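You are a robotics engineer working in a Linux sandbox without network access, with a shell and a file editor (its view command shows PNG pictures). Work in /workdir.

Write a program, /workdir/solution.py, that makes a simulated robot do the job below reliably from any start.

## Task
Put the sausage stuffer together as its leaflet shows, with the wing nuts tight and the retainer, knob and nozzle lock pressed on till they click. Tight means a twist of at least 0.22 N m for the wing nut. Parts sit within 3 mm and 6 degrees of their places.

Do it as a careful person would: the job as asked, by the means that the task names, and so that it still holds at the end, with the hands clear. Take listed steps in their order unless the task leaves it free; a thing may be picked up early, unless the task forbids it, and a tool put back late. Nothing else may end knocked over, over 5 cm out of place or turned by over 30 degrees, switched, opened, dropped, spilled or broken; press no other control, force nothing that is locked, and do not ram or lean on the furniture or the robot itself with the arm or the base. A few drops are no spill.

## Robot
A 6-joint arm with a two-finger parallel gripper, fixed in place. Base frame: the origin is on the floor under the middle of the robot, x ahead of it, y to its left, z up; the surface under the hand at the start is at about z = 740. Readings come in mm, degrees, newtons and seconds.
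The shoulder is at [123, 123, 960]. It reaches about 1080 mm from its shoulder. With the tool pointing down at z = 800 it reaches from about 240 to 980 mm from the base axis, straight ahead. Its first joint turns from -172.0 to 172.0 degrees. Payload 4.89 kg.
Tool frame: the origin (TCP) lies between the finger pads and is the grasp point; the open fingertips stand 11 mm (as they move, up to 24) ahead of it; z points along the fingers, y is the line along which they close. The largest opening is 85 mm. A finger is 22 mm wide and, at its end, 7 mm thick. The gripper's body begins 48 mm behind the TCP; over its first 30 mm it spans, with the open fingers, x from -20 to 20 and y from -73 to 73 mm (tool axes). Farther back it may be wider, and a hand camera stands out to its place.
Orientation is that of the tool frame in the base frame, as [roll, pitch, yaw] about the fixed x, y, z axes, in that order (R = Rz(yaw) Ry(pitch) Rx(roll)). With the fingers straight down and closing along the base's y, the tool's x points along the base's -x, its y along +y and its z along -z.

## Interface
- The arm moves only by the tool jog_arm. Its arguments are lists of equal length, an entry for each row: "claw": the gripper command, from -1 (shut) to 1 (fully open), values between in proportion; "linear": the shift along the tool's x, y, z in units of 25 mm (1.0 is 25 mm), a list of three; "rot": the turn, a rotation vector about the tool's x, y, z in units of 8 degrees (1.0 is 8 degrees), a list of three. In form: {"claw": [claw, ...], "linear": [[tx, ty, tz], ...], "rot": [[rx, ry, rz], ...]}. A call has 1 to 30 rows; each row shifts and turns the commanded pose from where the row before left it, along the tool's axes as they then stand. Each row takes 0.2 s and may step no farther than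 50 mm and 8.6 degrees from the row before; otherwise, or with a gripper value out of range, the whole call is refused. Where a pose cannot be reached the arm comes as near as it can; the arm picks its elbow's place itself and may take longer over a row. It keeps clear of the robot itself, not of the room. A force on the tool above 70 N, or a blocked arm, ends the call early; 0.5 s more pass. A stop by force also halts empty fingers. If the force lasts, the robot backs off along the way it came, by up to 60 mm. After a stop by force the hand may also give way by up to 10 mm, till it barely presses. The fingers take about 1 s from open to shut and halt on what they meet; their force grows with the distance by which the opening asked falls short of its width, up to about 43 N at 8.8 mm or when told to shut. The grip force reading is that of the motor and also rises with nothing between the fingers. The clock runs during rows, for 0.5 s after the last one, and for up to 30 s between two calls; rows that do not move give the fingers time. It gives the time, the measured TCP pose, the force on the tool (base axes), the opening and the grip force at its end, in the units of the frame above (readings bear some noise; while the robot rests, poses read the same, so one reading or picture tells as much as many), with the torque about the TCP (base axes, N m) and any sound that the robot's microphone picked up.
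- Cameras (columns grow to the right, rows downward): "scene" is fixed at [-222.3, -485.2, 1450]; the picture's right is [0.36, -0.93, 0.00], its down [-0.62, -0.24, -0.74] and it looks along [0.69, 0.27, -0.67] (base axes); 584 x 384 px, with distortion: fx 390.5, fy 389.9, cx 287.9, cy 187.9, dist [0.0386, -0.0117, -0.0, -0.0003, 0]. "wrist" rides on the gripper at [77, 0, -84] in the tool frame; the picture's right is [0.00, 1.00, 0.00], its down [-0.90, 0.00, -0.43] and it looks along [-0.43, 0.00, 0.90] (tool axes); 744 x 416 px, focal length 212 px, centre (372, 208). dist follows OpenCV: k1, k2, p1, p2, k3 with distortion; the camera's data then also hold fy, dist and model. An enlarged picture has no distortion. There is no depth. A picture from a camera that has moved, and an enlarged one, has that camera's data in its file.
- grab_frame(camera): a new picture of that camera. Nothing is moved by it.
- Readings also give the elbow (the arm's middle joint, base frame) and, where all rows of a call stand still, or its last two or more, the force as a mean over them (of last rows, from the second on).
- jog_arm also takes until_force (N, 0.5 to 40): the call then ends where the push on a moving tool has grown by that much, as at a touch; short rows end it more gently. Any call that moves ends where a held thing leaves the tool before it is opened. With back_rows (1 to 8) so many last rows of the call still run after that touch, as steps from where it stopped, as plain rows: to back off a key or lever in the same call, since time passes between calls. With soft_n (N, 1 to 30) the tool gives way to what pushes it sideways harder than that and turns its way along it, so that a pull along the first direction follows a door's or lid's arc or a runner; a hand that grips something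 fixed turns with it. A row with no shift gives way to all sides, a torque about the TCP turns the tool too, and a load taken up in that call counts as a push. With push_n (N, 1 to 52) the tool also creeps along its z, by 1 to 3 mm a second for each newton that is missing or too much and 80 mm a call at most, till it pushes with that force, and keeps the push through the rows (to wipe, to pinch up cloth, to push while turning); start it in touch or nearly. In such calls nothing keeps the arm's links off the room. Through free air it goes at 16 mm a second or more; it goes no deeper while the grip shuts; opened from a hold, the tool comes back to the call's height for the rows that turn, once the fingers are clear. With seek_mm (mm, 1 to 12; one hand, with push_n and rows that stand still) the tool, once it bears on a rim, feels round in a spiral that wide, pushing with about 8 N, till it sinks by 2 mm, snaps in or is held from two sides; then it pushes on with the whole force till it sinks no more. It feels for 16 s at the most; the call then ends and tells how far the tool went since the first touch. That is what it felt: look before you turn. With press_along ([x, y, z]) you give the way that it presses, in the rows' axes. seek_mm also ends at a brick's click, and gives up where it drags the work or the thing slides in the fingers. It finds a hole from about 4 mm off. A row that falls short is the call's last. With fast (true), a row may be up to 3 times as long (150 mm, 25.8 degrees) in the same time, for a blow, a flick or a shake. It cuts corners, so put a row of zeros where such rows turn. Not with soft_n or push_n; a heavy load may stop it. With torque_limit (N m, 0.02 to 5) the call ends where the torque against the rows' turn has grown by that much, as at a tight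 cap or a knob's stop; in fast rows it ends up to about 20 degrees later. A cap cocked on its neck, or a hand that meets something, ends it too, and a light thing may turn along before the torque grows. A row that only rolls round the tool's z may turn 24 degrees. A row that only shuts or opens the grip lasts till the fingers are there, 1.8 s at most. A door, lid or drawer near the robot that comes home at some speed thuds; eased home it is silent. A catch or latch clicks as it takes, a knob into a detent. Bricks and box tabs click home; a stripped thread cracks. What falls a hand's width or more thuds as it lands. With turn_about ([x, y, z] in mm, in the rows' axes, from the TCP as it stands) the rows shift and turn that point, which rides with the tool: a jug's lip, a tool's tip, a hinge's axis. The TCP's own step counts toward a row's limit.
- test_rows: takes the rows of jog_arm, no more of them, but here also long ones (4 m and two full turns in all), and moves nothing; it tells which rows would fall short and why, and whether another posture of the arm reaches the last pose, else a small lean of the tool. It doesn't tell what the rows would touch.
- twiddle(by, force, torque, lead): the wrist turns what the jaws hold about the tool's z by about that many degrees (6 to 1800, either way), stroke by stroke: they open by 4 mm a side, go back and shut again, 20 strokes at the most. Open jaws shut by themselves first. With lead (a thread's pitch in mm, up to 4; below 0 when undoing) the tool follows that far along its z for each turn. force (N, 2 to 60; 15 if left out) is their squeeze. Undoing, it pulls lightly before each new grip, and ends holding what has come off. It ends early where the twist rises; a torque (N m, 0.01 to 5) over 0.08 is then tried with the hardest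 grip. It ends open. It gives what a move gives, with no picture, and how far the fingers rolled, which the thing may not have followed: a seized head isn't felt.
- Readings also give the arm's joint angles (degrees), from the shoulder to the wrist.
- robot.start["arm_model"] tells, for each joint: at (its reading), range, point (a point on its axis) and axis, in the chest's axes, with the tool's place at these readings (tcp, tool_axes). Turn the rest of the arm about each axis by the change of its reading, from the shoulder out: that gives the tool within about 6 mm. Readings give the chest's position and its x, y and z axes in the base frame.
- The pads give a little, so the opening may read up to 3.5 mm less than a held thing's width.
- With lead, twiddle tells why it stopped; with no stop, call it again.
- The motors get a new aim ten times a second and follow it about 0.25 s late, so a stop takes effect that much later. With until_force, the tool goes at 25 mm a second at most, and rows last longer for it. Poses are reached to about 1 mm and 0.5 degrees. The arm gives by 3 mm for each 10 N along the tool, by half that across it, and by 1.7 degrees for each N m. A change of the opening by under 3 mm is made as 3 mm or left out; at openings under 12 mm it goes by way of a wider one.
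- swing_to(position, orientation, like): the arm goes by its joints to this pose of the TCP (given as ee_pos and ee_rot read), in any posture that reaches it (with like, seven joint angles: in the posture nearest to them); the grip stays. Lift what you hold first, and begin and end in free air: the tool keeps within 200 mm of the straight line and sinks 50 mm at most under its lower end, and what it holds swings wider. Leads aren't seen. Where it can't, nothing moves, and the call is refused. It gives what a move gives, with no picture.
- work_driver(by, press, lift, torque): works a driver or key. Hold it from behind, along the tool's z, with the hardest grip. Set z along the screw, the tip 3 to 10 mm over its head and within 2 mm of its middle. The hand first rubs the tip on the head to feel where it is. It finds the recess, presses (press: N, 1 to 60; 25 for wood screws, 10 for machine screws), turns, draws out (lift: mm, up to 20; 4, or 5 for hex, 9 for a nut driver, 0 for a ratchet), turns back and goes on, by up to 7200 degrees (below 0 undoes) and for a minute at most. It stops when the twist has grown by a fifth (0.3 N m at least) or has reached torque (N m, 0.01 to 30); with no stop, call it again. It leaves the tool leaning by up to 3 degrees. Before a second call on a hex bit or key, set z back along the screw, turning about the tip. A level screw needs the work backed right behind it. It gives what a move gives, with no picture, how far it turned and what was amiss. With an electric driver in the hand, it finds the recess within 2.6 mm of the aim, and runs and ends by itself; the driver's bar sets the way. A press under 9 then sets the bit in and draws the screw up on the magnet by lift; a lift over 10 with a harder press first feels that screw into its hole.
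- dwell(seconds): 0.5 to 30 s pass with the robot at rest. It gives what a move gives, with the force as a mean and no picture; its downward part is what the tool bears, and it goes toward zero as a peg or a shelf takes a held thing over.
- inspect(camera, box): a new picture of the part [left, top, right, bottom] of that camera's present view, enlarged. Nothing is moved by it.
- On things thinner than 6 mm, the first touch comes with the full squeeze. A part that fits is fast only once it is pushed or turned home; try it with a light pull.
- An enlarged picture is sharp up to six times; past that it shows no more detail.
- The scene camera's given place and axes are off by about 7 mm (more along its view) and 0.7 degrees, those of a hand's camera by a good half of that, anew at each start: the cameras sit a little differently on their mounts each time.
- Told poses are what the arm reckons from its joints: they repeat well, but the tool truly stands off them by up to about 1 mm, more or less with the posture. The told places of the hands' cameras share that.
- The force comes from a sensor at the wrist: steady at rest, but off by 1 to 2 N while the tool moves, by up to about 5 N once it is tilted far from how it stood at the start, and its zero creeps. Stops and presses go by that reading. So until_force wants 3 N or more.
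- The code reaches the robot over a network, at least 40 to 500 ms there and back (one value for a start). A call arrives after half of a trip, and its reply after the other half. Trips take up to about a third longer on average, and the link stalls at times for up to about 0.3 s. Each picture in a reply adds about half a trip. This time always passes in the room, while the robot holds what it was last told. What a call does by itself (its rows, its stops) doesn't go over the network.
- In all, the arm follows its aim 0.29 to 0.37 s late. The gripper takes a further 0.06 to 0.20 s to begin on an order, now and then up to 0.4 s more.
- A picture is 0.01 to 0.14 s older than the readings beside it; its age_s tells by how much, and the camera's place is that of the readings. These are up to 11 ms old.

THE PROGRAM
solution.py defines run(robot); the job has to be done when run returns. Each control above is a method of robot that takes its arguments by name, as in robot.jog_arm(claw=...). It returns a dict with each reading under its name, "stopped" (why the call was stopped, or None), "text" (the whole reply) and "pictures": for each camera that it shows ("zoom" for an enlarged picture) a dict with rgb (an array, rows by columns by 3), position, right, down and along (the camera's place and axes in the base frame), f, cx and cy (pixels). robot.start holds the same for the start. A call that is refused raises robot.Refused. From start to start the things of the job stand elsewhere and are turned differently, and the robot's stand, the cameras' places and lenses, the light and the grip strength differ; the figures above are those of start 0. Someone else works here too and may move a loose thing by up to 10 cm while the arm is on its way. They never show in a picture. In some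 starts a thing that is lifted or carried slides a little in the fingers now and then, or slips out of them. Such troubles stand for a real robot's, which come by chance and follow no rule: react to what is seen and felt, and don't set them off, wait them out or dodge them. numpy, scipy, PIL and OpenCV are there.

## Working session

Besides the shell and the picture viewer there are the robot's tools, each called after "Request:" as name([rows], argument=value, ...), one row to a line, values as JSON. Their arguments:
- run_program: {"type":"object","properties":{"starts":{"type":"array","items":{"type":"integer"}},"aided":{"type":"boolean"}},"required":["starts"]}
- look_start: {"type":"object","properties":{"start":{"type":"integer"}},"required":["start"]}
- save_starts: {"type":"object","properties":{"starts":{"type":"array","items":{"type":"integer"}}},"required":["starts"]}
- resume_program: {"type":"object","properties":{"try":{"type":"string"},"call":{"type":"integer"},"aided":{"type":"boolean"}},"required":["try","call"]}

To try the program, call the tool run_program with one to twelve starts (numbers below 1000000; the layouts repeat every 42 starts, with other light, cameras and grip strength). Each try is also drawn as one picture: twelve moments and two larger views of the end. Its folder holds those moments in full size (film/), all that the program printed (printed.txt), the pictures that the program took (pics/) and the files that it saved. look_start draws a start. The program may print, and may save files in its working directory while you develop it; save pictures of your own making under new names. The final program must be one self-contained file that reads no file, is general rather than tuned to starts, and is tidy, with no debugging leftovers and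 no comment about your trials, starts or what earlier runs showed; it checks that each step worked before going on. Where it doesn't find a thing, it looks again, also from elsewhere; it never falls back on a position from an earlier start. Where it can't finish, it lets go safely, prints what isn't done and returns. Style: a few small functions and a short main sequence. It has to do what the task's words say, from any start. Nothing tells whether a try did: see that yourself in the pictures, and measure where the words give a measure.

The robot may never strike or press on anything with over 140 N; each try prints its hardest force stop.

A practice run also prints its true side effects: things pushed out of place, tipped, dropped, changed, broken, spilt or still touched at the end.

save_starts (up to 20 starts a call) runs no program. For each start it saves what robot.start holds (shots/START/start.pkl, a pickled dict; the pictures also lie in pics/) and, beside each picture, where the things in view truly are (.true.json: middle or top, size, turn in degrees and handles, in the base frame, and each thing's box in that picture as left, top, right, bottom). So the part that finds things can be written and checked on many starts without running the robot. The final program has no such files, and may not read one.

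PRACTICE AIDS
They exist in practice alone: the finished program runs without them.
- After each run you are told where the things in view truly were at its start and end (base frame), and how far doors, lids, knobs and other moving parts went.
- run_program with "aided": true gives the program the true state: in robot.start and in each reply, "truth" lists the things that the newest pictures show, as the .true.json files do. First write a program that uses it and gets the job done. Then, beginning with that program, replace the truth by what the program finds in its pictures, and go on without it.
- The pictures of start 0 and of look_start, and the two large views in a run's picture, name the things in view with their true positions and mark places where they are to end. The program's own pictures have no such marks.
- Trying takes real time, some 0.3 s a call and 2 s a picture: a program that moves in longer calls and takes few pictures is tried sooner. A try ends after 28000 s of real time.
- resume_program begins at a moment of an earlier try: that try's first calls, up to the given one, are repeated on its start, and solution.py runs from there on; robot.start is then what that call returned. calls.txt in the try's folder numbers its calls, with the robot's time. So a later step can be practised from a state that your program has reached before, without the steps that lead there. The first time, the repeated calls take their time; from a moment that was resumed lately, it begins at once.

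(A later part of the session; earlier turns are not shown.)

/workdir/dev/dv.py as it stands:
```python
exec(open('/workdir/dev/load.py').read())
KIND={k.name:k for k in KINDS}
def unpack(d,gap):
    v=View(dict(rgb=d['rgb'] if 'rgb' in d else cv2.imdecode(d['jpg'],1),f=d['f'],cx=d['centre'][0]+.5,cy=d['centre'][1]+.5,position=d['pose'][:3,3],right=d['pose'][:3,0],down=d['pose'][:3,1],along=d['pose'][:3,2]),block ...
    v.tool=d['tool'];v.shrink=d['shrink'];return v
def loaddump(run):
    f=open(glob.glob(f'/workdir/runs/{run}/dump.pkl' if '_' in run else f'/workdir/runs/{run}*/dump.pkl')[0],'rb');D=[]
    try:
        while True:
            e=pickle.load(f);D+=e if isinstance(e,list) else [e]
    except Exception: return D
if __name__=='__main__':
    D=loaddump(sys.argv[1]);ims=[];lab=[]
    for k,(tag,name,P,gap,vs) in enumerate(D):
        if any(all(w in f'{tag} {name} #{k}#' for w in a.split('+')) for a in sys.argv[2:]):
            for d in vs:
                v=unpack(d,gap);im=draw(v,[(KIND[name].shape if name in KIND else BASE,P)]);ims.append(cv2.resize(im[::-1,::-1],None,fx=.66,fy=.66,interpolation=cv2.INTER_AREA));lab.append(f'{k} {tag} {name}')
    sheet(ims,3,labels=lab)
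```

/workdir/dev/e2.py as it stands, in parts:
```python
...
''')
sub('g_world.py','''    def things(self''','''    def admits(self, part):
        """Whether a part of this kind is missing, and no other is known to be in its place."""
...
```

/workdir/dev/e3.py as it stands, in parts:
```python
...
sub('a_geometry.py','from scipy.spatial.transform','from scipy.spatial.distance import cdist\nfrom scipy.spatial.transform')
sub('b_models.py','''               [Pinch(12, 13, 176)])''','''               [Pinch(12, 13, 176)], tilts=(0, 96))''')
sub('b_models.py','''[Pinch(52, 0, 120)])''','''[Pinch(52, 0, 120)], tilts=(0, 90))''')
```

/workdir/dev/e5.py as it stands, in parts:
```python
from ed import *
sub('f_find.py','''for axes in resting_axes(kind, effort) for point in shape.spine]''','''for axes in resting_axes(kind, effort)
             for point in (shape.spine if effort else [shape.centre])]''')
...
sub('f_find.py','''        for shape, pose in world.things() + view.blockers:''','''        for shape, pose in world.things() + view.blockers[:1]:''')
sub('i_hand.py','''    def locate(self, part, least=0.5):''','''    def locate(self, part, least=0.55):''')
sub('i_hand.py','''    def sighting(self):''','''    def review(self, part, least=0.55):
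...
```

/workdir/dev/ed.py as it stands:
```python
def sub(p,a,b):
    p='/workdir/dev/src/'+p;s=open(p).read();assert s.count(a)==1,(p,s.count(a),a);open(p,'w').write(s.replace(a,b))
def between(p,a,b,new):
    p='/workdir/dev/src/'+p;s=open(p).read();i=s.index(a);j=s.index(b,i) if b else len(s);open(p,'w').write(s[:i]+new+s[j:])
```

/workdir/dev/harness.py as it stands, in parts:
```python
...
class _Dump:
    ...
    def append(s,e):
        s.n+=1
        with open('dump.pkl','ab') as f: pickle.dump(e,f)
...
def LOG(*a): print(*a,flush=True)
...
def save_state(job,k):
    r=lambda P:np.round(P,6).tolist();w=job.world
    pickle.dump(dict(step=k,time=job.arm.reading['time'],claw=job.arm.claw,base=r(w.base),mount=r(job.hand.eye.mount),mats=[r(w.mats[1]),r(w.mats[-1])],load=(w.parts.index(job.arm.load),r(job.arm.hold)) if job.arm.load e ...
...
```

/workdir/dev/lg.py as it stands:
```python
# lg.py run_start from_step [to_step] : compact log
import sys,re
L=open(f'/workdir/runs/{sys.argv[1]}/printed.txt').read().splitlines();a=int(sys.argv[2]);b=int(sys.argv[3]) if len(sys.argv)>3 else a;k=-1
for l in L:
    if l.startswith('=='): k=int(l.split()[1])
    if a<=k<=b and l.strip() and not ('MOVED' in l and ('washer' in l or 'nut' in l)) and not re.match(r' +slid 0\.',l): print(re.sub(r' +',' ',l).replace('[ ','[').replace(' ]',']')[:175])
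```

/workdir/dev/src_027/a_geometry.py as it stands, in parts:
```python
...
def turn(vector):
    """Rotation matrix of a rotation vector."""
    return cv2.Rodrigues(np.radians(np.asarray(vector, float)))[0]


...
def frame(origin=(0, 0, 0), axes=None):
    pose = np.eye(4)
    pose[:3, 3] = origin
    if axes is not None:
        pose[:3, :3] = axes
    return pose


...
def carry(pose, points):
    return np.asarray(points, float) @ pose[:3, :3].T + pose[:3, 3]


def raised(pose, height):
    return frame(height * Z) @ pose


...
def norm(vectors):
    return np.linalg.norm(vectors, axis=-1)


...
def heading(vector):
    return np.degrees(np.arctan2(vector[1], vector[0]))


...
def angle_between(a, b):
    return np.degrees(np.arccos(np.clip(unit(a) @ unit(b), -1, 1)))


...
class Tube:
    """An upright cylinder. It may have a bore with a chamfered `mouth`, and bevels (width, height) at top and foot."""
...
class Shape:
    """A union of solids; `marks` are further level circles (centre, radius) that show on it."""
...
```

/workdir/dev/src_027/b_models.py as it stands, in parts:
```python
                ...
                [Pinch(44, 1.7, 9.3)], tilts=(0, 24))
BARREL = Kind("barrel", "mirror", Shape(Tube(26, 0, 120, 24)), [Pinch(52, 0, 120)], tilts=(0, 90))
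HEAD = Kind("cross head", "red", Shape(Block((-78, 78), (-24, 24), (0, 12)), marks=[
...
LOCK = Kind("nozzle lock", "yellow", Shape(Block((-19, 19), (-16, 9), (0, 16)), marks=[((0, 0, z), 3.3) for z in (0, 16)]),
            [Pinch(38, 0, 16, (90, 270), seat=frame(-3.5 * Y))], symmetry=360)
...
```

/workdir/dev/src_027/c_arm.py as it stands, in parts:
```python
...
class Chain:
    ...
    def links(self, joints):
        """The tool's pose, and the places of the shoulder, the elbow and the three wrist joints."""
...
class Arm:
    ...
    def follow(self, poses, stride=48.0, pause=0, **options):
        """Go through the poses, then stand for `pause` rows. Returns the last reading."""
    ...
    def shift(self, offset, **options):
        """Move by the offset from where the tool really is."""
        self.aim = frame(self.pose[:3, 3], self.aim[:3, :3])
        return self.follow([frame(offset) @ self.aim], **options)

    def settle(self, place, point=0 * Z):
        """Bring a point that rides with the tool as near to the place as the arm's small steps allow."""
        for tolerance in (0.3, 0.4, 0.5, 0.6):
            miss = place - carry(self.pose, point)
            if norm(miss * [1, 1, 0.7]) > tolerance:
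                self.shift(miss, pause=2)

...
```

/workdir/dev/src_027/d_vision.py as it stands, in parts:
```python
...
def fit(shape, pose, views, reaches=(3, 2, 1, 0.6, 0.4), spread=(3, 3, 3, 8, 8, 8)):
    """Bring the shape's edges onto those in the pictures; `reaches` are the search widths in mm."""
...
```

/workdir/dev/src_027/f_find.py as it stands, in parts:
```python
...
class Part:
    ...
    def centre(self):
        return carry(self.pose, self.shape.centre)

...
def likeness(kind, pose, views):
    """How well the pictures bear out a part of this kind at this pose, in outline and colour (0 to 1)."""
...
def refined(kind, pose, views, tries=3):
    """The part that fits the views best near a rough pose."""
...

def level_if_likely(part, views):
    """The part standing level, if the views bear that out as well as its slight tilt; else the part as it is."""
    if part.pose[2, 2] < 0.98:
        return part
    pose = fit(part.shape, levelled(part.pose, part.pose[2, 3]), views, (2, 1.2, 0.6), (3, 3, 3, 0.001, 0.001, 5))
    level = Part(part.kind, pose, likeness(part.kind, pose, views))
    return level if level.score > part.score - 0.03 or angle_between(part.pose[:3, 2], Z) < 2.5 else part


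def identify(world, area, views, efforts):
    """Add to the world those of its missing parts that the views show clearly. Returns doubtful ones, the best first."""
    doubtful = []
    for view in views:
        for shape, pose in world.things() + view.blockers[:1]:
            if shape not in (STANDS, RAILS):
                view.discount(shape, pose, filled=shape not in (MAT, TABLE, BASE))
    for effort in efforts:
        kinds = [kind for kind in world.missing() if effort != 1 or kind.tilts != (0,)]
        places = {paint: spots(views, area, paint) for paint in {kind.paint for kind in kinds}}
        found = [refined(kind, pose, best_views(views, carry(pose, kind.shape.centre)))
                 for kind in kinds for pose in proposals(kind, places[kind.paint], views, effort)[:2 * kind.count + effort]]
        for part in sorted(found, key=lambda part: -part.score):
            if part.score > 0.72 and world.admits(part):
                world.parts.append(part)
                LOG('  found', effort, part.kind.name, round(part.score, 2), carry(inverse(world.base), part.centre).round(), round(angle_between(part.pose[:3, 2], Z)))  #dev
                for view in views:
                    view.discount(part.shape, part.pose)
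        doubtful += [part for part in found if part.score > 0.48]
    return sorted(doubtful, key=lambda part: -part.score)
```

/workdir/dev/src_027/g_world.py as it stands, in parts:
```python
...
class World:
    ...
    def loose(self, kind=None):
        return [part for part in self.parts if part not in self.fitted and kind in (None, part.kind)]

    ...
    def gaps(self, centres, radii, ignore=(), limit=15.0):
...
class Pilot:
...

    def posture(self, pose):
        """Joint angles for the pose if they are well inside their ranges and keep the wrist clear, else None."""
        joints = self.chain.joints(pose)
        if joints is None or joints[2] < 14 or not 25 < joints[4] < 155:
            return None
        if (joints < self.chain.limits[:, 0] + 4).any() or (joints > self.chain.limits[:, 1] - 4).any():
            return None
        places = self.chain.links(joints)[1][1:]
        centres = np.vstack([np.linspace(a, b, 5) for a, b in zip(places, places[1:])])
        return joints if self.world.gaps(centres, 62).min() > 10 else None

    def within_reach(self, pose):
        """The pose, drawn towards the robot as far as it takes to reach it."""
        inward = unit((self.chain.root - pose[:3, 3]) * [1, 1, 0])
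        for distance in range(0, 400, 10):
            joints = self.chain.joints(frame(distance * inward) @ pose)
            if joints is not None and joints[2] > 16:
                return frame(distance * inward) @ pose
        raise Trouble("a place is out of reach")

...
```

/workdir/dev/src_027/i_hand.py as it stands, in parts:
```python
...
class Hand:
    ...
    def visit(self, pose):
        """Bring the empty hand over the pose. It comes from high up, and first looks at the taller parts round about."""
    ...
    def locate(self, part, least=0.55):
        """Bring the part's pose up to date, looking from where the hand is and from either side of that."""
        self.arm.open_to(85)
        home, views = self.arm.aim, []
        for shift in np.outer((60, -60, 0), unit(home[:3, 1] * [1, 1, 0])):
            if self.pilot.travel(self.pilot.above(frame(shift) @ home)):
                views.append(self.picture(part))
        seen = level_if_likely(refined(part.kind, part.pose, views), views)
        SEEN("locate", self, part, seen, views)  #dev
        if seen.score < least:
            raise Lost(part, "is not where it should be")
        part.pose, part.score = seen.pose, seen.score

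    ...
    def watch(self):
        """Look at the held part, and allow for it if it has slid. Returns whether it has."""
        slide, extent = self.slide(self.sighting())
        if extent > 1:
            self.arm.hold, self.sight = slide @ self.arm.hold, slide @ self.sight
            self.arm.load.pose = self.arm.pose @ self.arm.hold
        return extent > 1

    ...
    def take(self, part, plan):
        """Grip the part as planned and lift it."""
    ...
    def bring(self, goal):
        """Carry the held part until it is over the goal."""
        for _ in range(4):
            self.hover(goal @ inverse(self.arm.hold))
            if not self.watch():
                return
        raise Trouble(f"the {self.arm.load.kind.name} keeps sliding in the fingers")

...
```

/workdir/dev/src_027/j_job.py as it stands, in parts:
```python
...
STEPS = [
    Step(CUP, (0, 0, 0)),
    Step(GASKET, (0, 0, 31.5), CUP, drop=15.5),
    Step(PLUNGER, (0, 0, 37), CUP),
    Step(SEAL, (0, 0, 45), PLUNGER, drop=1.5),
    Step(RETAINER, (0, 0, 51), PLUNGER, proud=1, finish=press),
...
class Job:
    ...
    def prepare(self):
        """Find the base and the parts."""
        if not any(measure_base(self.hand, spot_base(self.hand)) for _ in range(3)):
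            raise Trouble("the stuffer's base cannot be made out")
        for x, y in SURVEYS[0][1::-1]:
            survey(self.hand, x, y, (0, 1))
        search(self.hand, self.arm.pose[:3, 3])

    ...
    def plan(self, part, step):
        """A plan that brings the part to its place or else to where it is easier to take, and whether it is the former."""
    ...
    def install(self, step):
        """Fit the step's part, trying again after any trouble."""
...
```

View /workdir/dev/m.png

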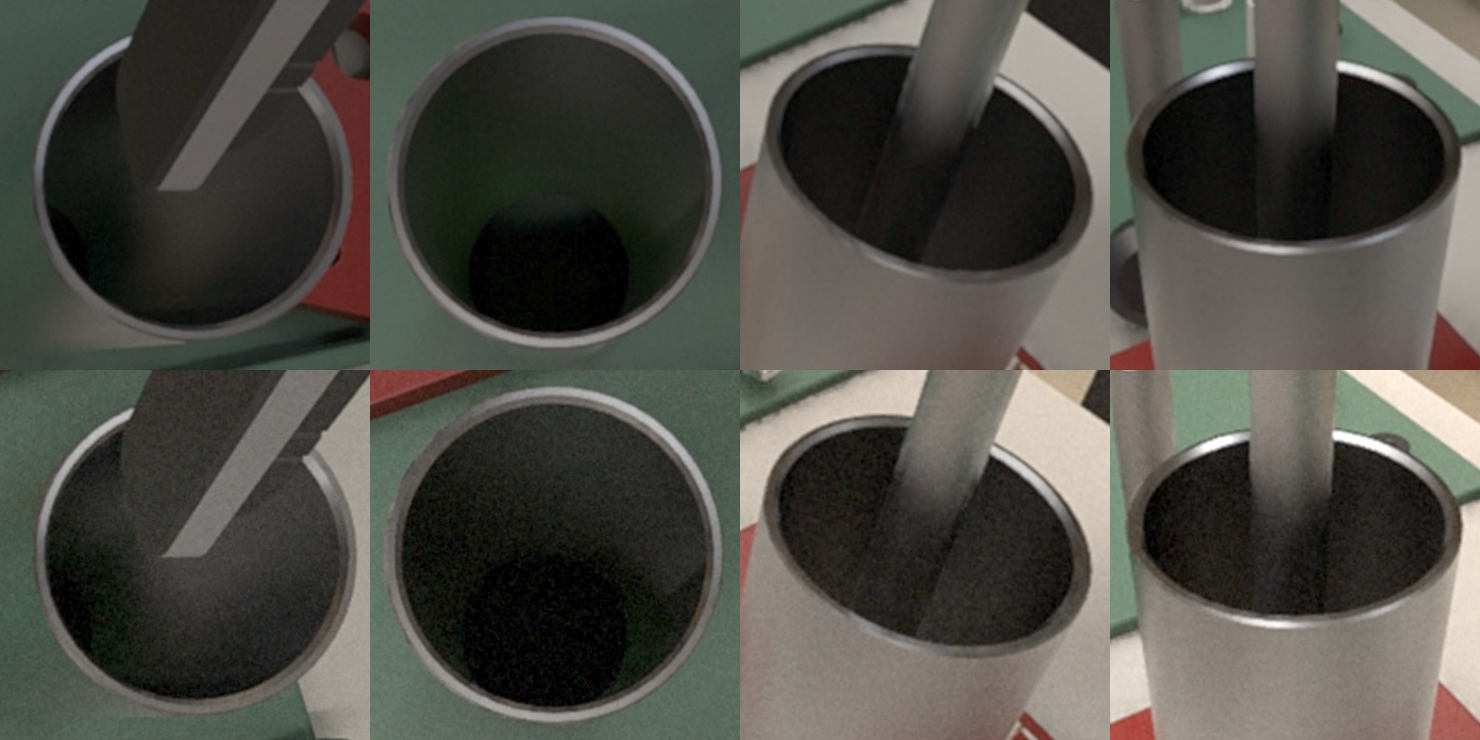

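```bash
cd /workdir/dev; export OMP_NUM_THREADS=1; (timeout 500 python3 df.py 027_start11,027_start13,027_start1,027_start3 'locate+barrel' 'lambda r,b,m: Shape(Tube(r,0,120,b,mouth=m))' 25.9,23.5,0.8 > o1.txt &  timeout 500 python3 df.py 027_start11,027_start13,027_start1,027_start3 'locate+barrel' 'lambda r,b,h: Shape(Tube(r,0,120,b),marks=[])' 25.9,23.5,0 > o2.txt; wait); cat o1.txt o2.txt
```

```text
[25.9 23.5  0.8] -0.3992412119954256
0.4 [25.9 23.5  0.8] -0.399
0.2 [25.9 23.5  0.8] -0.428
0.1 [25.9 23.4  0.9] -0.445
0.05 [25.95 23.4   0.9 ] -0.446
[ 891.96 -105.63  750.01] 0.09669056503929108
[ 891.71 -105.41  749.89] 0.3166859406728526
[ 629.36 -275.37  791.68] 0.16420415797768131
[ 907.34 -116.3   750.36] 0.057273588609968326
[ 907.3  -115.74  750.2 ] 0.11405437201615344
[ 628.22 -345.84  791.87] 0.2455237106075593
[ 829.22 -234.68  747.96] 0.65656516483546
[ 828.93 -235.82  749.92] 0.20726615576520344
[ 593.7  -381.6   791.78] 0.05924276665623124
[978.54 -29.25 750.07] 0.04307500761633808
[ 699.12 -274.06  792.31] 0.6463147585126118
[25.9 23.5  0. ] -0.40885378104541
0.4 [25.9 23.5  0.4] -0.419
0.2 [25.9 23.3  1.2] -0.432
0.1 [26.  23.3  1.2] -0.434
0.05 [25.95 23.3   1.3 ] -0.437
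[ 891.91 -105.43  749.41] 0.1383540740343504
[ 891.61 -105.25  749.37] 0.11224410776628885
[ 629.27 -275.36  791.05] 0.2787248103114988
[ 907.22 -116.12  749.72] 0.18094527860318813
[ 907.44 -115.88  749.43] 0.05653119125233802
[ 628.28 -345.8   791.28] 0.23500508151419514
[ 829.26 -234.95  749.52] 0.3095837640076805
[ 828.83 -235.68  749.28] 0.027784329098588332
[ 593.82 -381.56  790.94] 0.04060115622870759
[978.42 -29.03 749.55] 0.12988822099998157
[ 699.11 -275.34  791.7 ] 0.164588653850186
```

```bash
cd /workdir/dev; for s in 3 8 1 11 13; do python3 lg.py 027_start$s 14 | grep -v "confirm\|press \[" | cut -c1-130; done
```

```text
== 14 nozzle lock 1786.3 cpu 135
 #124 locate nozzle lock 0.96 moved [-2. -1.3 -0.4] tilt 25.2 at [423.3 -64.4 -6.3] unseen
 plan True 4.7 w 38 tilt 48 origin in tool [3.31 0. 26.8]
 at pick -3.6 [-0.86 0.67 0.19] [-0.8, 0.8, -2.4] 38.1 30.0
 #126 watch [0.91 0.86] [0. 0.4 -0.2 -0.7 -0.6 0.3] gap 38.1 29.9 unseen
 #127 watch [0.91 0.85] [-0.2 -0.1 0.2 0.2 -0. -0.1] gap 38.1 30.3 unseen
 #128 watch [0.9 0.85] [-0.1 -0.2 0.2 0.3 -0.2 -0.1] gap 38.1 29.7 unseen
 lower 6.6 at [0. -41.8 39.6] off [0.24 0.26] [0.5, 0.6, -2.1] True 38.1 None
 #129 watch [0.89 0.84] [-0. -0.3 0.1 0.6 -0.1 -0.2] gap 38.1 29.9 unseen
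 lower 6.8 at [-0.1 -40.8 39.8] off [0.04 -0.34] [-0.9, 0.5, -1.7] True 38.1 None
 lower 6.6 at [0.6 -41.1 39.6] off [-0.16 0.23] [0.2, 1.1, -2.0] True 38.1 None
 lower 6.7 at [0.9 -41.8 39.7] off [0.14 0.53] [0.0, 0.6, -1.8] True 38.1 None
 lower 7.3 at [1.5 -42.3 40.3] off [-0.16 -0.34] [0.1, 0.5, -2.3] True 38.1 None
 lower 7.4 at [-0.8 -42.8 40.4] off [0.64 0.7] [-0.2, 0.7, -2.2] True 38.1 None
 lower 6.9 at [-0.2 -42. 39.9] off [-0.26 -0.2] [0.6, -0.1, -1.9] True 38.1 None
 #130 watch [0.89 0.84] [-0. -0.3 0.1 0.5 -0. -0.2] gap 38.1 29.6 unseen
 lower 7.5 at [-1.4 -40.3 40.5] off [0.24 0.26] [-0.5, 0.4, -2.2] True 38.1 None
 lower 7.8 at [0.3 -38.9 40.8] off [0.52 -0.76] [-0.5, 0.9, -2.0] True 38.1 None
 lower 7.5 at [0.9 -39.9 40.5] off [0.32 0.26] [-0.3, 1.0, -1.9] True 38.1 None
 lower 7.6 at [2. -41. 40.6] off [0.06 0.26] [-0.5, 0.7, -2.3] True 38.1 None
 lower 7.6 at [2.4 -42. 40.6] off [-0.04 -0.06] [0.1, 0.8, -1.7] True 38.1 None
 lower 7.6 at [2. -43. 40.5] off [-0.06 -0.24] [-0.5, 0.8, -1.8] True 38.1 None
 #131 watch [0.89 0.84] [0. -0.3 0.1 0.5 -0. -0.2] gap 38.1 29.5 unseen
 lower 7.4 at [0.4 -44.2 40.3] off [-0.14 0.59] [-0.4, 0.7, -2.1] True 38.1 None
 lower 7.2 at [-0.2 -43.3 40.2] off [-0.04 -0.34] [-0.6, 0.8, -1.9] True 38.1 None
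 lower 7.7 at [-1.4 -43.1 40.7] off [-0.28 0.36] [-0.5, 1.3, -1.4] True 38.1 None
 lower 7.5 at [-1.5 -41.8 40.5] off [-0.28 0.19] [-0.5, 1.0, -1.8] True 38.1 None
Trying again: the nozzle lock does not go in.
 #132 locate outlet cup 0.67 moved [-0. 0.1 -0.9] tilt 0.0 at [0.2 0.2 -1.5] TRUE-est [0.1 -0.4 1.3] tilt 0/0
 #133 locate nozzle lock 0.96 moved [-0.5 0.3 0.1] tilt 24.3 at [424.1 -65.7 -6.4] unseen
 plan True 8.6 w 38 tilt 48 origin in tool [3.31 -0. 26.8]
 at pick -3.6 [-0.12 0.37 -0.41] [-1.4, 0.3, -2.6] 38.1 28.3
 #135 watch [0.9 0.85] [-0.1 0.2 -0.3 -0.3 -0.5 0.1] gap 38.1 29.0 unseen
 #136 watch [0.9 0.85] [-0.2 -0. 0.2 0.1 -0. -0.] gap 38.1 28.6 unseen
 #137 watch [0.9 0.85] [-0.3 -0.2 0.4 0.5 -0.2 -0.2] gap 38.1 28.4 unseen
 lower 0.2 at [0.2 -41.8 33.1] off [0.12 0.11] [-0.6, 0.7, -0.7] False 38.1 None
 #138 locate nozzle lock 0.92 moved [-0.1 0.4 0.4] tilt 0.0 at [0.1 -42.1 33.3] unseen
 press tilt 48 cam -90
 #139 locate nozzle lock 0.94 moved [-0. 0. -1.4] tilt 0.0 at [0.1 -42.2 32.] unseen
 result True [-0.25 -0.36 0.] 0.0
== 14 nozzle lock 2217.3 cpu 140
 #163 locate nozzle lock 0.95 moved [0. 0.5 0.4] tilt 0.0 at [387.8 -62.2 -5.3] unseen
 plan True 2.9 w 38 tilt 24 origin in tool [2.23 0. 28.36]
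 at pick -3.6 [-0.12 -0.45 -0.28] [-1.9, 0.9, 3.9] 38.1 41.6
 #165 watch [0.87 0.8] [-1.4 -0. 1.1 0.2 -0.9 -0.1] gap 38.1 42.0 unseen
 #166 watch [0.89 0.84] [-0.2 -0. 0.3 -0.1 -0.1 0.] gap 38.1 42.1 unseen
 #167 watch [0.9 0.85] [1.3 -0.2 0.8 0.4 -0.3 -0.2] gap 38.1 41.2 unseen
 slid 1.5 [1.1 0. 1.1] -0.3
 #168 watch [0.89 0.84] [0.3 -0.1 -0.4 0.1 -0.1 -0.] gap 38.1 41.7 unseen
 lower 7.6 at [0.4 -41.9 40.6] off [0.01 -0.19] [-2.0, 1.9, 1.8] True 38.1 None
 #169 watch [0.89 0.84] [0.3 -0.1 -0.4 0.1 0.1 -0.] gap 38.1 41.5 unseen
 lower 7.7 at [-0.3 -41.7 40.7] off [-0.29 0.11] [-1.2, 1.9, 1.9] True 38.1 None
 lower 7.7 at [0.3 -40.6 40.7] off [0.51 -0.22] [-1.4, 1.7, 1.6] True 38.1 None
 lower 7.7 at [1.4 -41.5 40.7] off [0.11 -0.32] [-1.1, 1.9, 1.3] True 38.1 None
 lower 6.9 at [0.5 -43.1 39.9] off [0.11 0.61] [-1.6, 2.2, 1.3] True 38.1 None
 lower 6.9 at [-0.4 -43. 39.9] off [0.31 0.24] [-1.5, 2.2, 1.2] True 38.1 None
 lower 6.9 at [-0.4 -42.8 39.9] off [-0.49 0.14] [-1.3, 1.9, 1.2] True 38.1 None
 #170 watch [0.89 0.84] [0.5 -0.1 -0.6 -0.1 0.1 0.] gap 38.1 41.9 unseen
 lower 7.4 at [-1.2 -40.9 40.4] off [-0.19 0.21] [-1.5, 1.9, 1.3] True 38.1 None
 lower 7.5 at [-0.5 -40. 40.5] off [0.39 0.29] [-1.3, 1.4, 1.4] True 38.1 None
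 lower 7.6 at [1. -40. 40.6] off [0.39 -0.09] [-1.7, 1.6, 1.7] True 38.1 None
 lower 7.5 at [2.6 -41.3 40.5] off [-0.47 -0.29] [-1.4, 1.6, 2.2] True 38.1 None
 lower 7.6 at [2.5 -42.4 40.6] off [-0.17 -0.21] [-1.7, 2.0, 1.6] True 38.1 None
 lower 7.6 at [2.1 -43.3 40.6] off [-0.19 -0.39] [-1.2, 1.9, 1.8] True 38.1 None
 #171 watch [0.89 0.84] [0.2 -0. -0.3 -0.1 0. 0.] gap 38.1 41.7 unseen
 lower 6.4 at [-0.1 -43.8 39.4] off [0.63 0.33] [-1.2, 1.5, 0.7] True 38.1 None
 lower 6.7 at [-0.2 -44.3 39.7] off [-0.67 0.01] [-1.7, 1.2, 1.2] True 38.1 None
 lower 7.0 at [-0.8 -43. 40.] off [-0.51 -0.49] [-1.5, 2.0, 1.2] True 38.1 None
 lower 7.6 at [-1.8 -41.9 40.6] off [-0.01 0.13] [-1.6, 2.3, 1.4] True 38.1 None
Trying again: the nozzle lock does not go in.
 #172 locate outlet cup 0.64 moved [-0.4 0.5 -1.2] tilt 0.0 at [0.1 -0.7 -1.5] TRUE-est [0.2 -0. 0.9] tilt 0/0
 #175 locate nozzle lock 0.95 moved [-0.1 -0.5 0.4] tilt 0.0 at [387.8 -62.3 -5.4] unseen
 plan True 6.9 w 38 tilt 24 origin in tool [2.23 -0. 28.36]
 at pick -3.6 [0.27 0.07 0.14] [-2.2, 0.8, 3.7] 38.1 41.6
 #177 watch [0.85 0.84] [-1.8 0.1 1.6 -0.2 -0.9 0.1] gap 38.1 41.5 unseen
 #178 watch [0.89 0.84] [0. -0. 0. 0.1 -0.1 -0.] gap 38.1 41.2 unseen
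Trying again: the nozzle lock slipped out of the fingers.
 survey 0 -45 ['nozzle lock'] 2462.7
 found 0 nozzle lock 0.9 [171. -1. 3.] 1
 #180 locate nozzle lock 0.96 moved [0.3 0.2 0.1] tilt 0.0 at [171.7 2.1 -5.7] unseen
 plan True 6.8 w 38 tilt 24 origin in tool [2.23 -0. 28.36]
 at pick -3.6 [-0.01 -0.44 0.06] [-1.5, 1.7, 2.2] 38.1 41.2
 #182 watch [0.89 0.84] [-0.4 -0. 0. -0.2 -0.7 0.1] gap 38.1 41.6 unseen
 #183 watch [0.9 0.85] [0.4 -0. -0.4 0.1 0.4 -0.] gap 38.1 41.7 unseen
 #184 watch [0.89 0.84] [0.2 -0.1 -0.3 0.3 0.8 -0.1] gap 38.1 41.4 unseen
 lower -0.3 at [0.5 -42.6 32.7] off [-0.08 -0.31] [-0.1, 1.6, 2.3] False 38.1 None
 #185 locate nozzle lock 0.95 moved [-0.3 0. -0.1] tilt 0.0 at [0.5 -43. 32.9] unseen
 press tilt 48 cam -90
 #186 locate nozzle lock 0.93 moved [0.2 0.4 -1.1] tilt 0.0 at [0.1 -43.1 31.9] unseen
 result True [-0.12 -0.38 -0.18] 0.0
== 14 nozzle lock 1996.0 cpu 118
 #142 locate nozzle lock 0.96 moved [0.2 -0.1 -0.1] tilt 25.0 at [433.2 -61.7 -11.5] unseen
 plan True 2.8 w 38 tilt 1 origin in tool [2.23 0. 24.36]
 at pick -5.5 [0.02 -0.28 0.54] [-1.2, 1.5, -1.3] 38.0 39.3
 #144 watch [0.89 0.84] [-0.4 0.2 0.2 -0.4 0.9 0.2] gap 38.0 39.7 unseen
 #145 watch [0.89 0.84] [-0.3 0.1 0.3 -0.1 -0.1 0.1] gap 38.0 40.1 unseen
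 #146 watch [0.89 0.84] [-0. -0. 0. -0. -0.4 0.] gap 38.0 39.4 unseen
 lower 7.3 at [0.4 -41.4 40.2] off [0.08 -0.21] [-1.9, 1.4, -1.6] True 38.0 None
 #147 watch [0.88 0.83] [-0.3 0. 0.4 0. -0.4 -0.] gap 38.0 39.9 unseen
 lower 7.9 at [-0.7 -41.1 40.8] off [0.08 0.39] [-1.8, 1.2, -0.8] True 38.0 None
 lower 0.8 at [0.7 -41.1 33.7] off [-0.48 0.24] [-1.8, 1.5, 1.2] False 38.0 None
 #148 locate nozzle lock 0.94 moved [0.1 -0.5 -0.1] tilt 0.0 at [0.6 -41.2 32.9] unseen
 press tilt 48 cam -90
 #149 locate nozzle lock 0.94 moved [-0.2 0.5 -0.8] tilt 0.0 at [0.3 -41.7 32.1] unseen
 result True [0.05 -0.15 0.13] 0.0
== 14 nozzle lock 2368.8 cpu 136
 #145 locate nozzle lock 0.94 moved [0.6 0. 0.2] tilt 0.0 at [413.7 -90.2 -5.8] unseen
 plan True 4.3 w 38 tilt 24 origin in tool [7.06 0. 28.49]
 at pick -5.5 [0.3 -0.14 0.23] [0.5, -0.4, 1.3] 38.0 34.1
 #147 watch [0.9 0.85] [-0.3 -0.3 -0.1 0. -0.8 -0.] gap 38.0 33.4 unseen
 #148 watch [0.9 0.85] [-0.4 -0. 0.5 -0. -0.1 0.] gap 38.0 34.3 unseen
 #149 watch [0.9 0.85] [-0.4 0. 0.2 0. 0.9 0.] gap 38.0 34.1 unseen
 lower 5.9 at [-0.3 -41.9 38.9] off [-0.32 -0.04] [0.5, 0.7, 0.6] True 38.0 None
 #150 watch [0.88 0.83] [-0.1 0. -0.1 -0.1 1.5 0.1] gap 38.0 33.7 unseen
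 lower 7.0 at [-1.6 -40.7 40.] off [0.48 0.06] [-0.5, 1.0, 1.6] True 38.0 None
 lower 7.2 at [-0.8 -40.2 40.2] off [0.78 0.03] [0.5, 0.5, 1.6] True 38.0 None
 lower -0.3 at [-0.2 -42.1 32.7] off [-0.02 0.94] [0.0, 0.9, 1.3] True 38.0 None
 #151 locate nozzle lock 0.91 moved [-0.8 -0.4 -0.2] tilt 0.0 at [0.3 -42. 32.8] unseen
 press tilt 48 cam -90
 #152 locate nozzle lock 0.94 moved [-0.1 0.1 -1.1] tilt 0.0 at [0.3 -42.1 31.7] unseen
 result True [0.79 -0.4 -0.29] 0.0
== 14 nozzle lock 1932.2 cpu 141
 #130 locate nozzle lock 0.94 moved [0.4 -0.3 0.4] tilt 0.0 at [295.8 -9.2 -5.3] unseen
 plan True 4.8 w 38 tilt 18 origin in tool [-7.03 0. 28.98]
 at pick -2.2 [0.25 0.74 0.53] [0.2, 0.7, 0.1] 38.0 31.1
 #132 watch [0.88 0.83] [-1.4 -0. 0.8 -0. -0.6 0.] gap 38.0 31.5 unseen
 #133 watch [0.88 0.83] [0.1 0. -0.1 -0.1 0.1 0.] gap 38.0 30.7 unseen
 #134 watch [0.91 0.85] [0.2 0.3 -0.3 0.6 0.5 -0.2] gap 38.0 32.0 unseen
 lower -0.2 at [0.3 -42.1 32.8] off [-0.47 -0.37] [0.3, 1.5, 1.2] False 38.0 None
 #135 locate nozzle lock 0.94 moved [-0.2 -0.1 0.3] tilt 0.0 at [-0.1 -42.1 33.3] unseen
 press tilt 42 cam -90
 #136 locate nozzle lock 0.95 moved [0. 0.3 -1.5] tilt 0.0 at [-0.3 -42.2 31.8] unseen
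 result True [0.06 -0.25 -0.17] 0.0
```

```bash
cd /workdir/dev; cat > f1.py <<'E'
from ed import *
sub('b_models.py','Shape(Tube(26, 0, 120, 24))','Shape(Tube(26, 0, 120, 23.4, mouth=0.9))')
between('f_find.py','def level_if_likely','def identify','''def relocated(part, views):
    """The part as the views show it near its last known pose; standing level, unless a tilt fits them better."""
    free, top, levels = refined(part.kind, part.pose, views), 2 * part.shape.centre[2] * Z, []
    tilt = angle_between(free.pose[:3, 2], Z)
    if tilt > 11:
        return free
    for pose, pivot in ((free.pose, 0 * Z), (free.pose, top), (part.pose, top)):
        start = frame(carry(pose, pivot) - pivot, turn(heading(pose[:3, 0]) * Z))
        pose = fit(part.shape, start, views, (2, 1.2, 0.6), (3, 3, 3, 0.001, 0.001, 5))
        levels.append(Part(part.kind, pose, likeness(part.kind, pose, views)))
    level = max(levels, key=lambda level: level.score)
    return level if level.score > free.score - (0.15 if tilt < 2.5 else 0.03) else free


''')
sub('i_hand.py','seen = level_if_likely(refined(part.kind, part.pose, views), views)','seen = relocated(part, views)')
between('g_world.py','    def posture','    def within_reach','''    def posture(self, pose):
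        """Joint angles for the pose if they keep the arm well clear of the robot itself and of all else, or None."""
        joints = self.chain.joints(pose)
        if joints is None or joints[0] < -106 or joints[2] < 14 or not 25 < joints[4] < 146:
            return None
        if (joints < self.chain.limits[:, 0] + 4).any() or (joints > self.chain.limits[:, 1] - 4).any():
            return None
        places = self.chain.links(joints)[1][1:]
        if norm(places[1, :2]) < 265 and places[1, 2] < self.chain.root[2] - 50:
            return None
        centres = np.vstack([np.linspace(a, b, 5) for a, b in zip(places, places[1:])])
        return joints if self.world.gaps(centres, 62).min() > 10 else None

''')
E
python3 f1.py; cat > x_seek.py <<'E'
def run(robot):
    global JOB
    JOB=job=Job(robot);job.prepare();hand,arm=job.hand,job.arm
    for k in (0,13): job.install(STEPS[k])
    step=STEPS[14];part=job.world.loose(LOCK)[0]
    hand.visit(raised(job.plan(part,step)[0].pick,40));hand.locate(part);plan,direct=job.plan(part,step)
    hand.take(part,plan);hand.bring(plan.goal);save_state(job,14);LOG('READY',arm.reading['time'],angle_between(plan.pick[:3,2],-Z))
    goal=plan.goal
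    for how in ('f4','f12','soft','seek'):
        for off in ((0,0),(0.6,0),(0,.6),(-.6,0),(0,-.6),(1.2,0),(0,1.2),(-1.2,0),(0,-1.2),(2,0),(0,2)):
            place=goal[:3,3]+np.r_[off,0];t=arm.reading['time']
            arm.settle(place+13*Z,arm.hold[:3,3]);start=part.pose[:3,3]-goal[:3,3]
            arm.follow([raised(arm.aim,-12)],stride=2,until_force=12 if how=='f12' else 4);first=part.pose[2,3]-goal[2,3];txt=''
            down=(-arm.pose[2,:3]).tolist()
            if how=='soft' and first>3: arm.follow([],pause=10,push_n=8,soft_n=2,press_along=down);arm.aim=arm.pose
            if how=='seek' and first>3: arm.follow([],pause=3,push_n=8,seek_mm=3,press_along=down);arm.aim=arm.pose;txt=str(arm.reading['stopped'])+str([(k,v) for k,v in arm.reading.items() if k not in ('truth','text','pictures','ee_pos','ee_rot','torque','joint angles','elbow','stopped','finger_gap','time','finger_force') and 'chest' not in k])
            LOG(how,start[:2],'first',round(first,1),'end',(part.pose[:3,3]-goal[:3,3]).round(1),arm.reading['wrist_force'],round(arm.reading['time']-t),txt[:300])
            arm.shift((13-(part.pose[2,3]-goal[2,3]))*Z,stride=4,pause=2)
        hand.watch()
    LOG('\n'*3+' '*3000)
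E
python3 build.py x_seek.py; python3 names.py
```

```text
no such attribute: set()
```

Request:
run_program(starts=[0,3,5], aided=true)

```text
start 0: the program ran to its end; ended at 739 s after 506 calls; force stops 0; side effects: stuffer lock is still touched; picture: runs/029_start0/film.png
truly, at the start (base frame, mm): outlet cup middle [748.0, -74.0, 774.0], turned -136.0 degrees; gasket middle [785.0, 117.0, 760.0], turned -136.0 degrees; plunger middle [827.0, -154.0, 839.0], turned -136.0 degrees; piston seal middle [724.0, 58.0, 761.0], turned -136.0 degrees; barrel middle [885.0, -28.0, 810.0], turned -135.0 degrees; cross head middle [838.0, 32.0, 756.0], turned 37.0 degrees; guide bush middle [363.0, -566.0, 760.0], turned -63.0 degrees; washer middle [367.0, -282.0, 759.0], turned -137.0 degrees; washer middle [316.0, -330.0, 759.0], turned -137.0 degrees; steel nozzle middle [168.0, -470.0, 752.0], turned 50.0 degrees; wide nozzle middle [445.0, -457.0, 792.0], turned 70.0 degrees; thin nozzle middle [396.0, -359.0, 782.0], turned -142.0 degrees; retainer disc middle [679.0, 14.0, 755.0], turned -120.0 degrees; wing nut middle [553.0, -442.0, 758.0], turned -94.0 degrees; wing nut middle [363.0, -425.0, 758.0], turned 49.0 degrees; palm knob middle [493.0, -496.0, 768.0], turned 31.0 degrees
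truly, at the end (base frame, mm): outlet cup middle [618.0, -264.0, 779.0], turned -134.0 degrees; gasket middle [785.0, 117.0, 760.0], turned -136.0 degrees; plunger middle [827.0, -154.0, 839.0], turned -136.0 degrees; piston seal middle [724.0, 58.0, 761.0], turned -136.0 degrees; barrel middle [885.0, -28.0, 810.0], turned -135.0 degrees; cross head middle [838.0, 32.0, 756.0], turned 37.0 degrees; guide bush middle [363.0, -566.0, 760.0], turned -63.0 degrees; washer middle [367.0, -282.0, 759.0], turned -137.0 degrees; washer middle [316.0, -330.0, 759.0], turned -137.0 degrees; steel nozzle middle [565.0, -213.0, 770.0], turned 52.0 degrees; wide nozzle middle [445.0, -457.0, 792.0], turned 70.0 degrees; thin nozzle middle [396.0, -359.0, 782.0], turned -142.0 degrees; retainer disc middle [679.0, 14.0, 755.0], turned -120.0 degrees; wing nut middle [553.0, -445.0, 758.0], turned -94.0 degrees; wing nut middle [361.0, -427.0, 758.0], turned 49.0 degrees; palm knob middle [493.0, -496.0, 768.0], turned 31.0 degrees

start 3: the program ran to its end; ended at 843 s after 621 calls; force stops 0; side effects: stuffer lock is still touched; picture: runs/029_start3/film.png
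truly, at the start (base frame, mm): outlet cup middle [811.0, -73.0, 774.0], turned -132.0 degrees; gasket middle [835.0, 120.0, 760.0], turned -132.0 degrees; plunger middle [894.0, -148.0, 839.0], turned -132.0 degrees; piston seal middle [779.0, 57.0, 761.0], turned -132.0 degrees; barrel middle [979.0, -29.0, 810.0], turned 10.0 degrees; cross head middle [887.0, 20.0, 756.0], turned -132.0 degrees; guide bush middle [455.0, -553.0, 760.0], turned -160.0 degrees; washer middle [434.0, -293.0, 759.0], turned -135.0 degrees; washer middle [385.0, -342.0, 759.0], turned -135.0 degrees; steel nozzle middle [346.0, -390.0, 761.0], turned -100.0 degrees; wide nozzle middle [415.0, -668.0, 752.0], turned 132.0 degrees; thin nozzle middle [589.0, -459.0, 782.0], turned -130.0 degrees; retainer disc middle [714.0, 24.0, 755.0], turned 5.0 degrees; wing nut middle [531.0, -315.0, 748.0], turned 158.0 degrees; wing nut middle [241.0, -435.0, 750.0], turned 143.0 degrees; palm knob middle [544.0, -402.0, 768.0], turned -135.0 degrees
truly, at the end (base frame, mm): outlet cup middle [689.0, -264.0, 779.0], turned -136.0 degrees; gasket middle [835.0, 120.0, 760.0], turned -132.0 degrees; plunger middle [894.0, -148.0, 839.0], turned -132.0 degrees; piston seal middle [779.0, 57.0, 761.0], turned -132.0 degrees; barrel middle [979.0, -29.0, 810.0], turned 10.0 degrees; cross head middle [887.0, 20.0, 756.0], turned -132.0 degrees; guide bush middle [455.0, -553.0, 760.0], turned -160.0 degrees; washer middle [434.0, -293.0, 759.0], turned -135.0 degrees; washer middle [385.0, -342.0, 759.0], turned -135.0 degrees; steel nozzle middle [637.0, -212.0, 770.0], turned -136.0 degrees; thin nozzle middle [589.0, -459.0, 782.0], turned -130.0 degrees; retainer disc middle [714.0,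 24.0, 755.0], turned 5.0 degrees; wing nut middle [531.0, -315.0, 748.0], turned 158.0 degrees; wing nut middle [241.0, -435.0, 750.0], turned 143.0 degrees; palm knob middle [544.0, -402.0, 768.0], turned -135.0 degrees; nozzle lock middle [667.0, -241.0, 810.0], turned -133.0 degrees

start 5: the program ran to its end; ended at 747 s after 464 calls; force stops 0; side effects: stuffer lock is still touched; picture: runs/029_start5/film.png
truly, at the start (base frame, mm): outlet cup middle [857.0, -162.0, 774.0], turned -137.0 degrees; gasket middle [899.0, 28.0, 760.0], turned -137.0 degrees; plunger middle [910.0, -224.0, 839.0], turned 46.0 degrees; piston seal middle [837.0, -29.0, 761.0], turned -137.0 degrees; barrel middle [999.0, -138.0, 810.0], turned -77.0 degrees; cross head middle [978.0, -17.0, 756.0], turned 51.0 degrees; guide bush middle [585.0, -637.0, 760.0], turned 169.0 degrees; washer middle [469.0, -399.0, 759.0], turned -135.0 degrees; washer middle [420.0, -448.0, 759.0], turned -135.0 degrees; steel nozzle middle [274.0, -602.0, 752.0], turned -167.0 degrees; wide nozzle middle [512.0, -672.0, 792.0], turned -113.0 degrees; thin nozzle middle [388.0, -707.0, 750.0], turned -52.0 degrees; retainer disc middle [742.0, -68.0, 755.0], turned -74.0 degrees; wing nut middle [652.0, -564.0, 758.0], turned 65.0 degrees; wing nut middle [389.0, -485.0, 758.0], turned 159.0 degrees; palm knob middle [508.0, -450.0, 768.0], turned -13.0 degrees
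truly, at the end (base frame, mm): outlet cup middle [724.0, -371.0, 779.0], turned -135.0 degrees; gasket middle [899.0, 28.0, 760.0], turned -137.0 degrees; plunger middle [910.0, -224.0, 839.0], turned 46.0 degrees; piston seal middle [837.0, -29.0, 761.0], turned -137.0 degrees; barrel middle [999.0, -138.0, 810.0], turned -77.0 degrees; cross head middle [978.0, -17.0, 756.0], turned 51.0 degrees; guide bush middle [585.0, -637.0, 760.0], turned 169.0 degrees; washer middle [469.0, -399.0, 759.0], turned -135.0 degrees; washer middle [420.0, -448.0, 759.0], turned -135.0 degrees; steel nozzle middle [673.0, -317.0, 770.0], turned -142.0 degrees; wide nozzle middle [512.0, -672.0, 792.0], turned -113.0 degrees; thin nozzle middle [388.0, -707.0, 750.0], turned -52.0 degrees; retainer disc middle [742.0, -68.0, 755.0], turned -74.0 degrees; wing nut middle [651.0, -566.0, 758.0], turned 65.0 degrees; wing nut middle [386.0, -484.0, 758.0], turned 159.0 degrees; palm knob middle [508.0, -450.0, 768.0], turned -13.0 degrees
```

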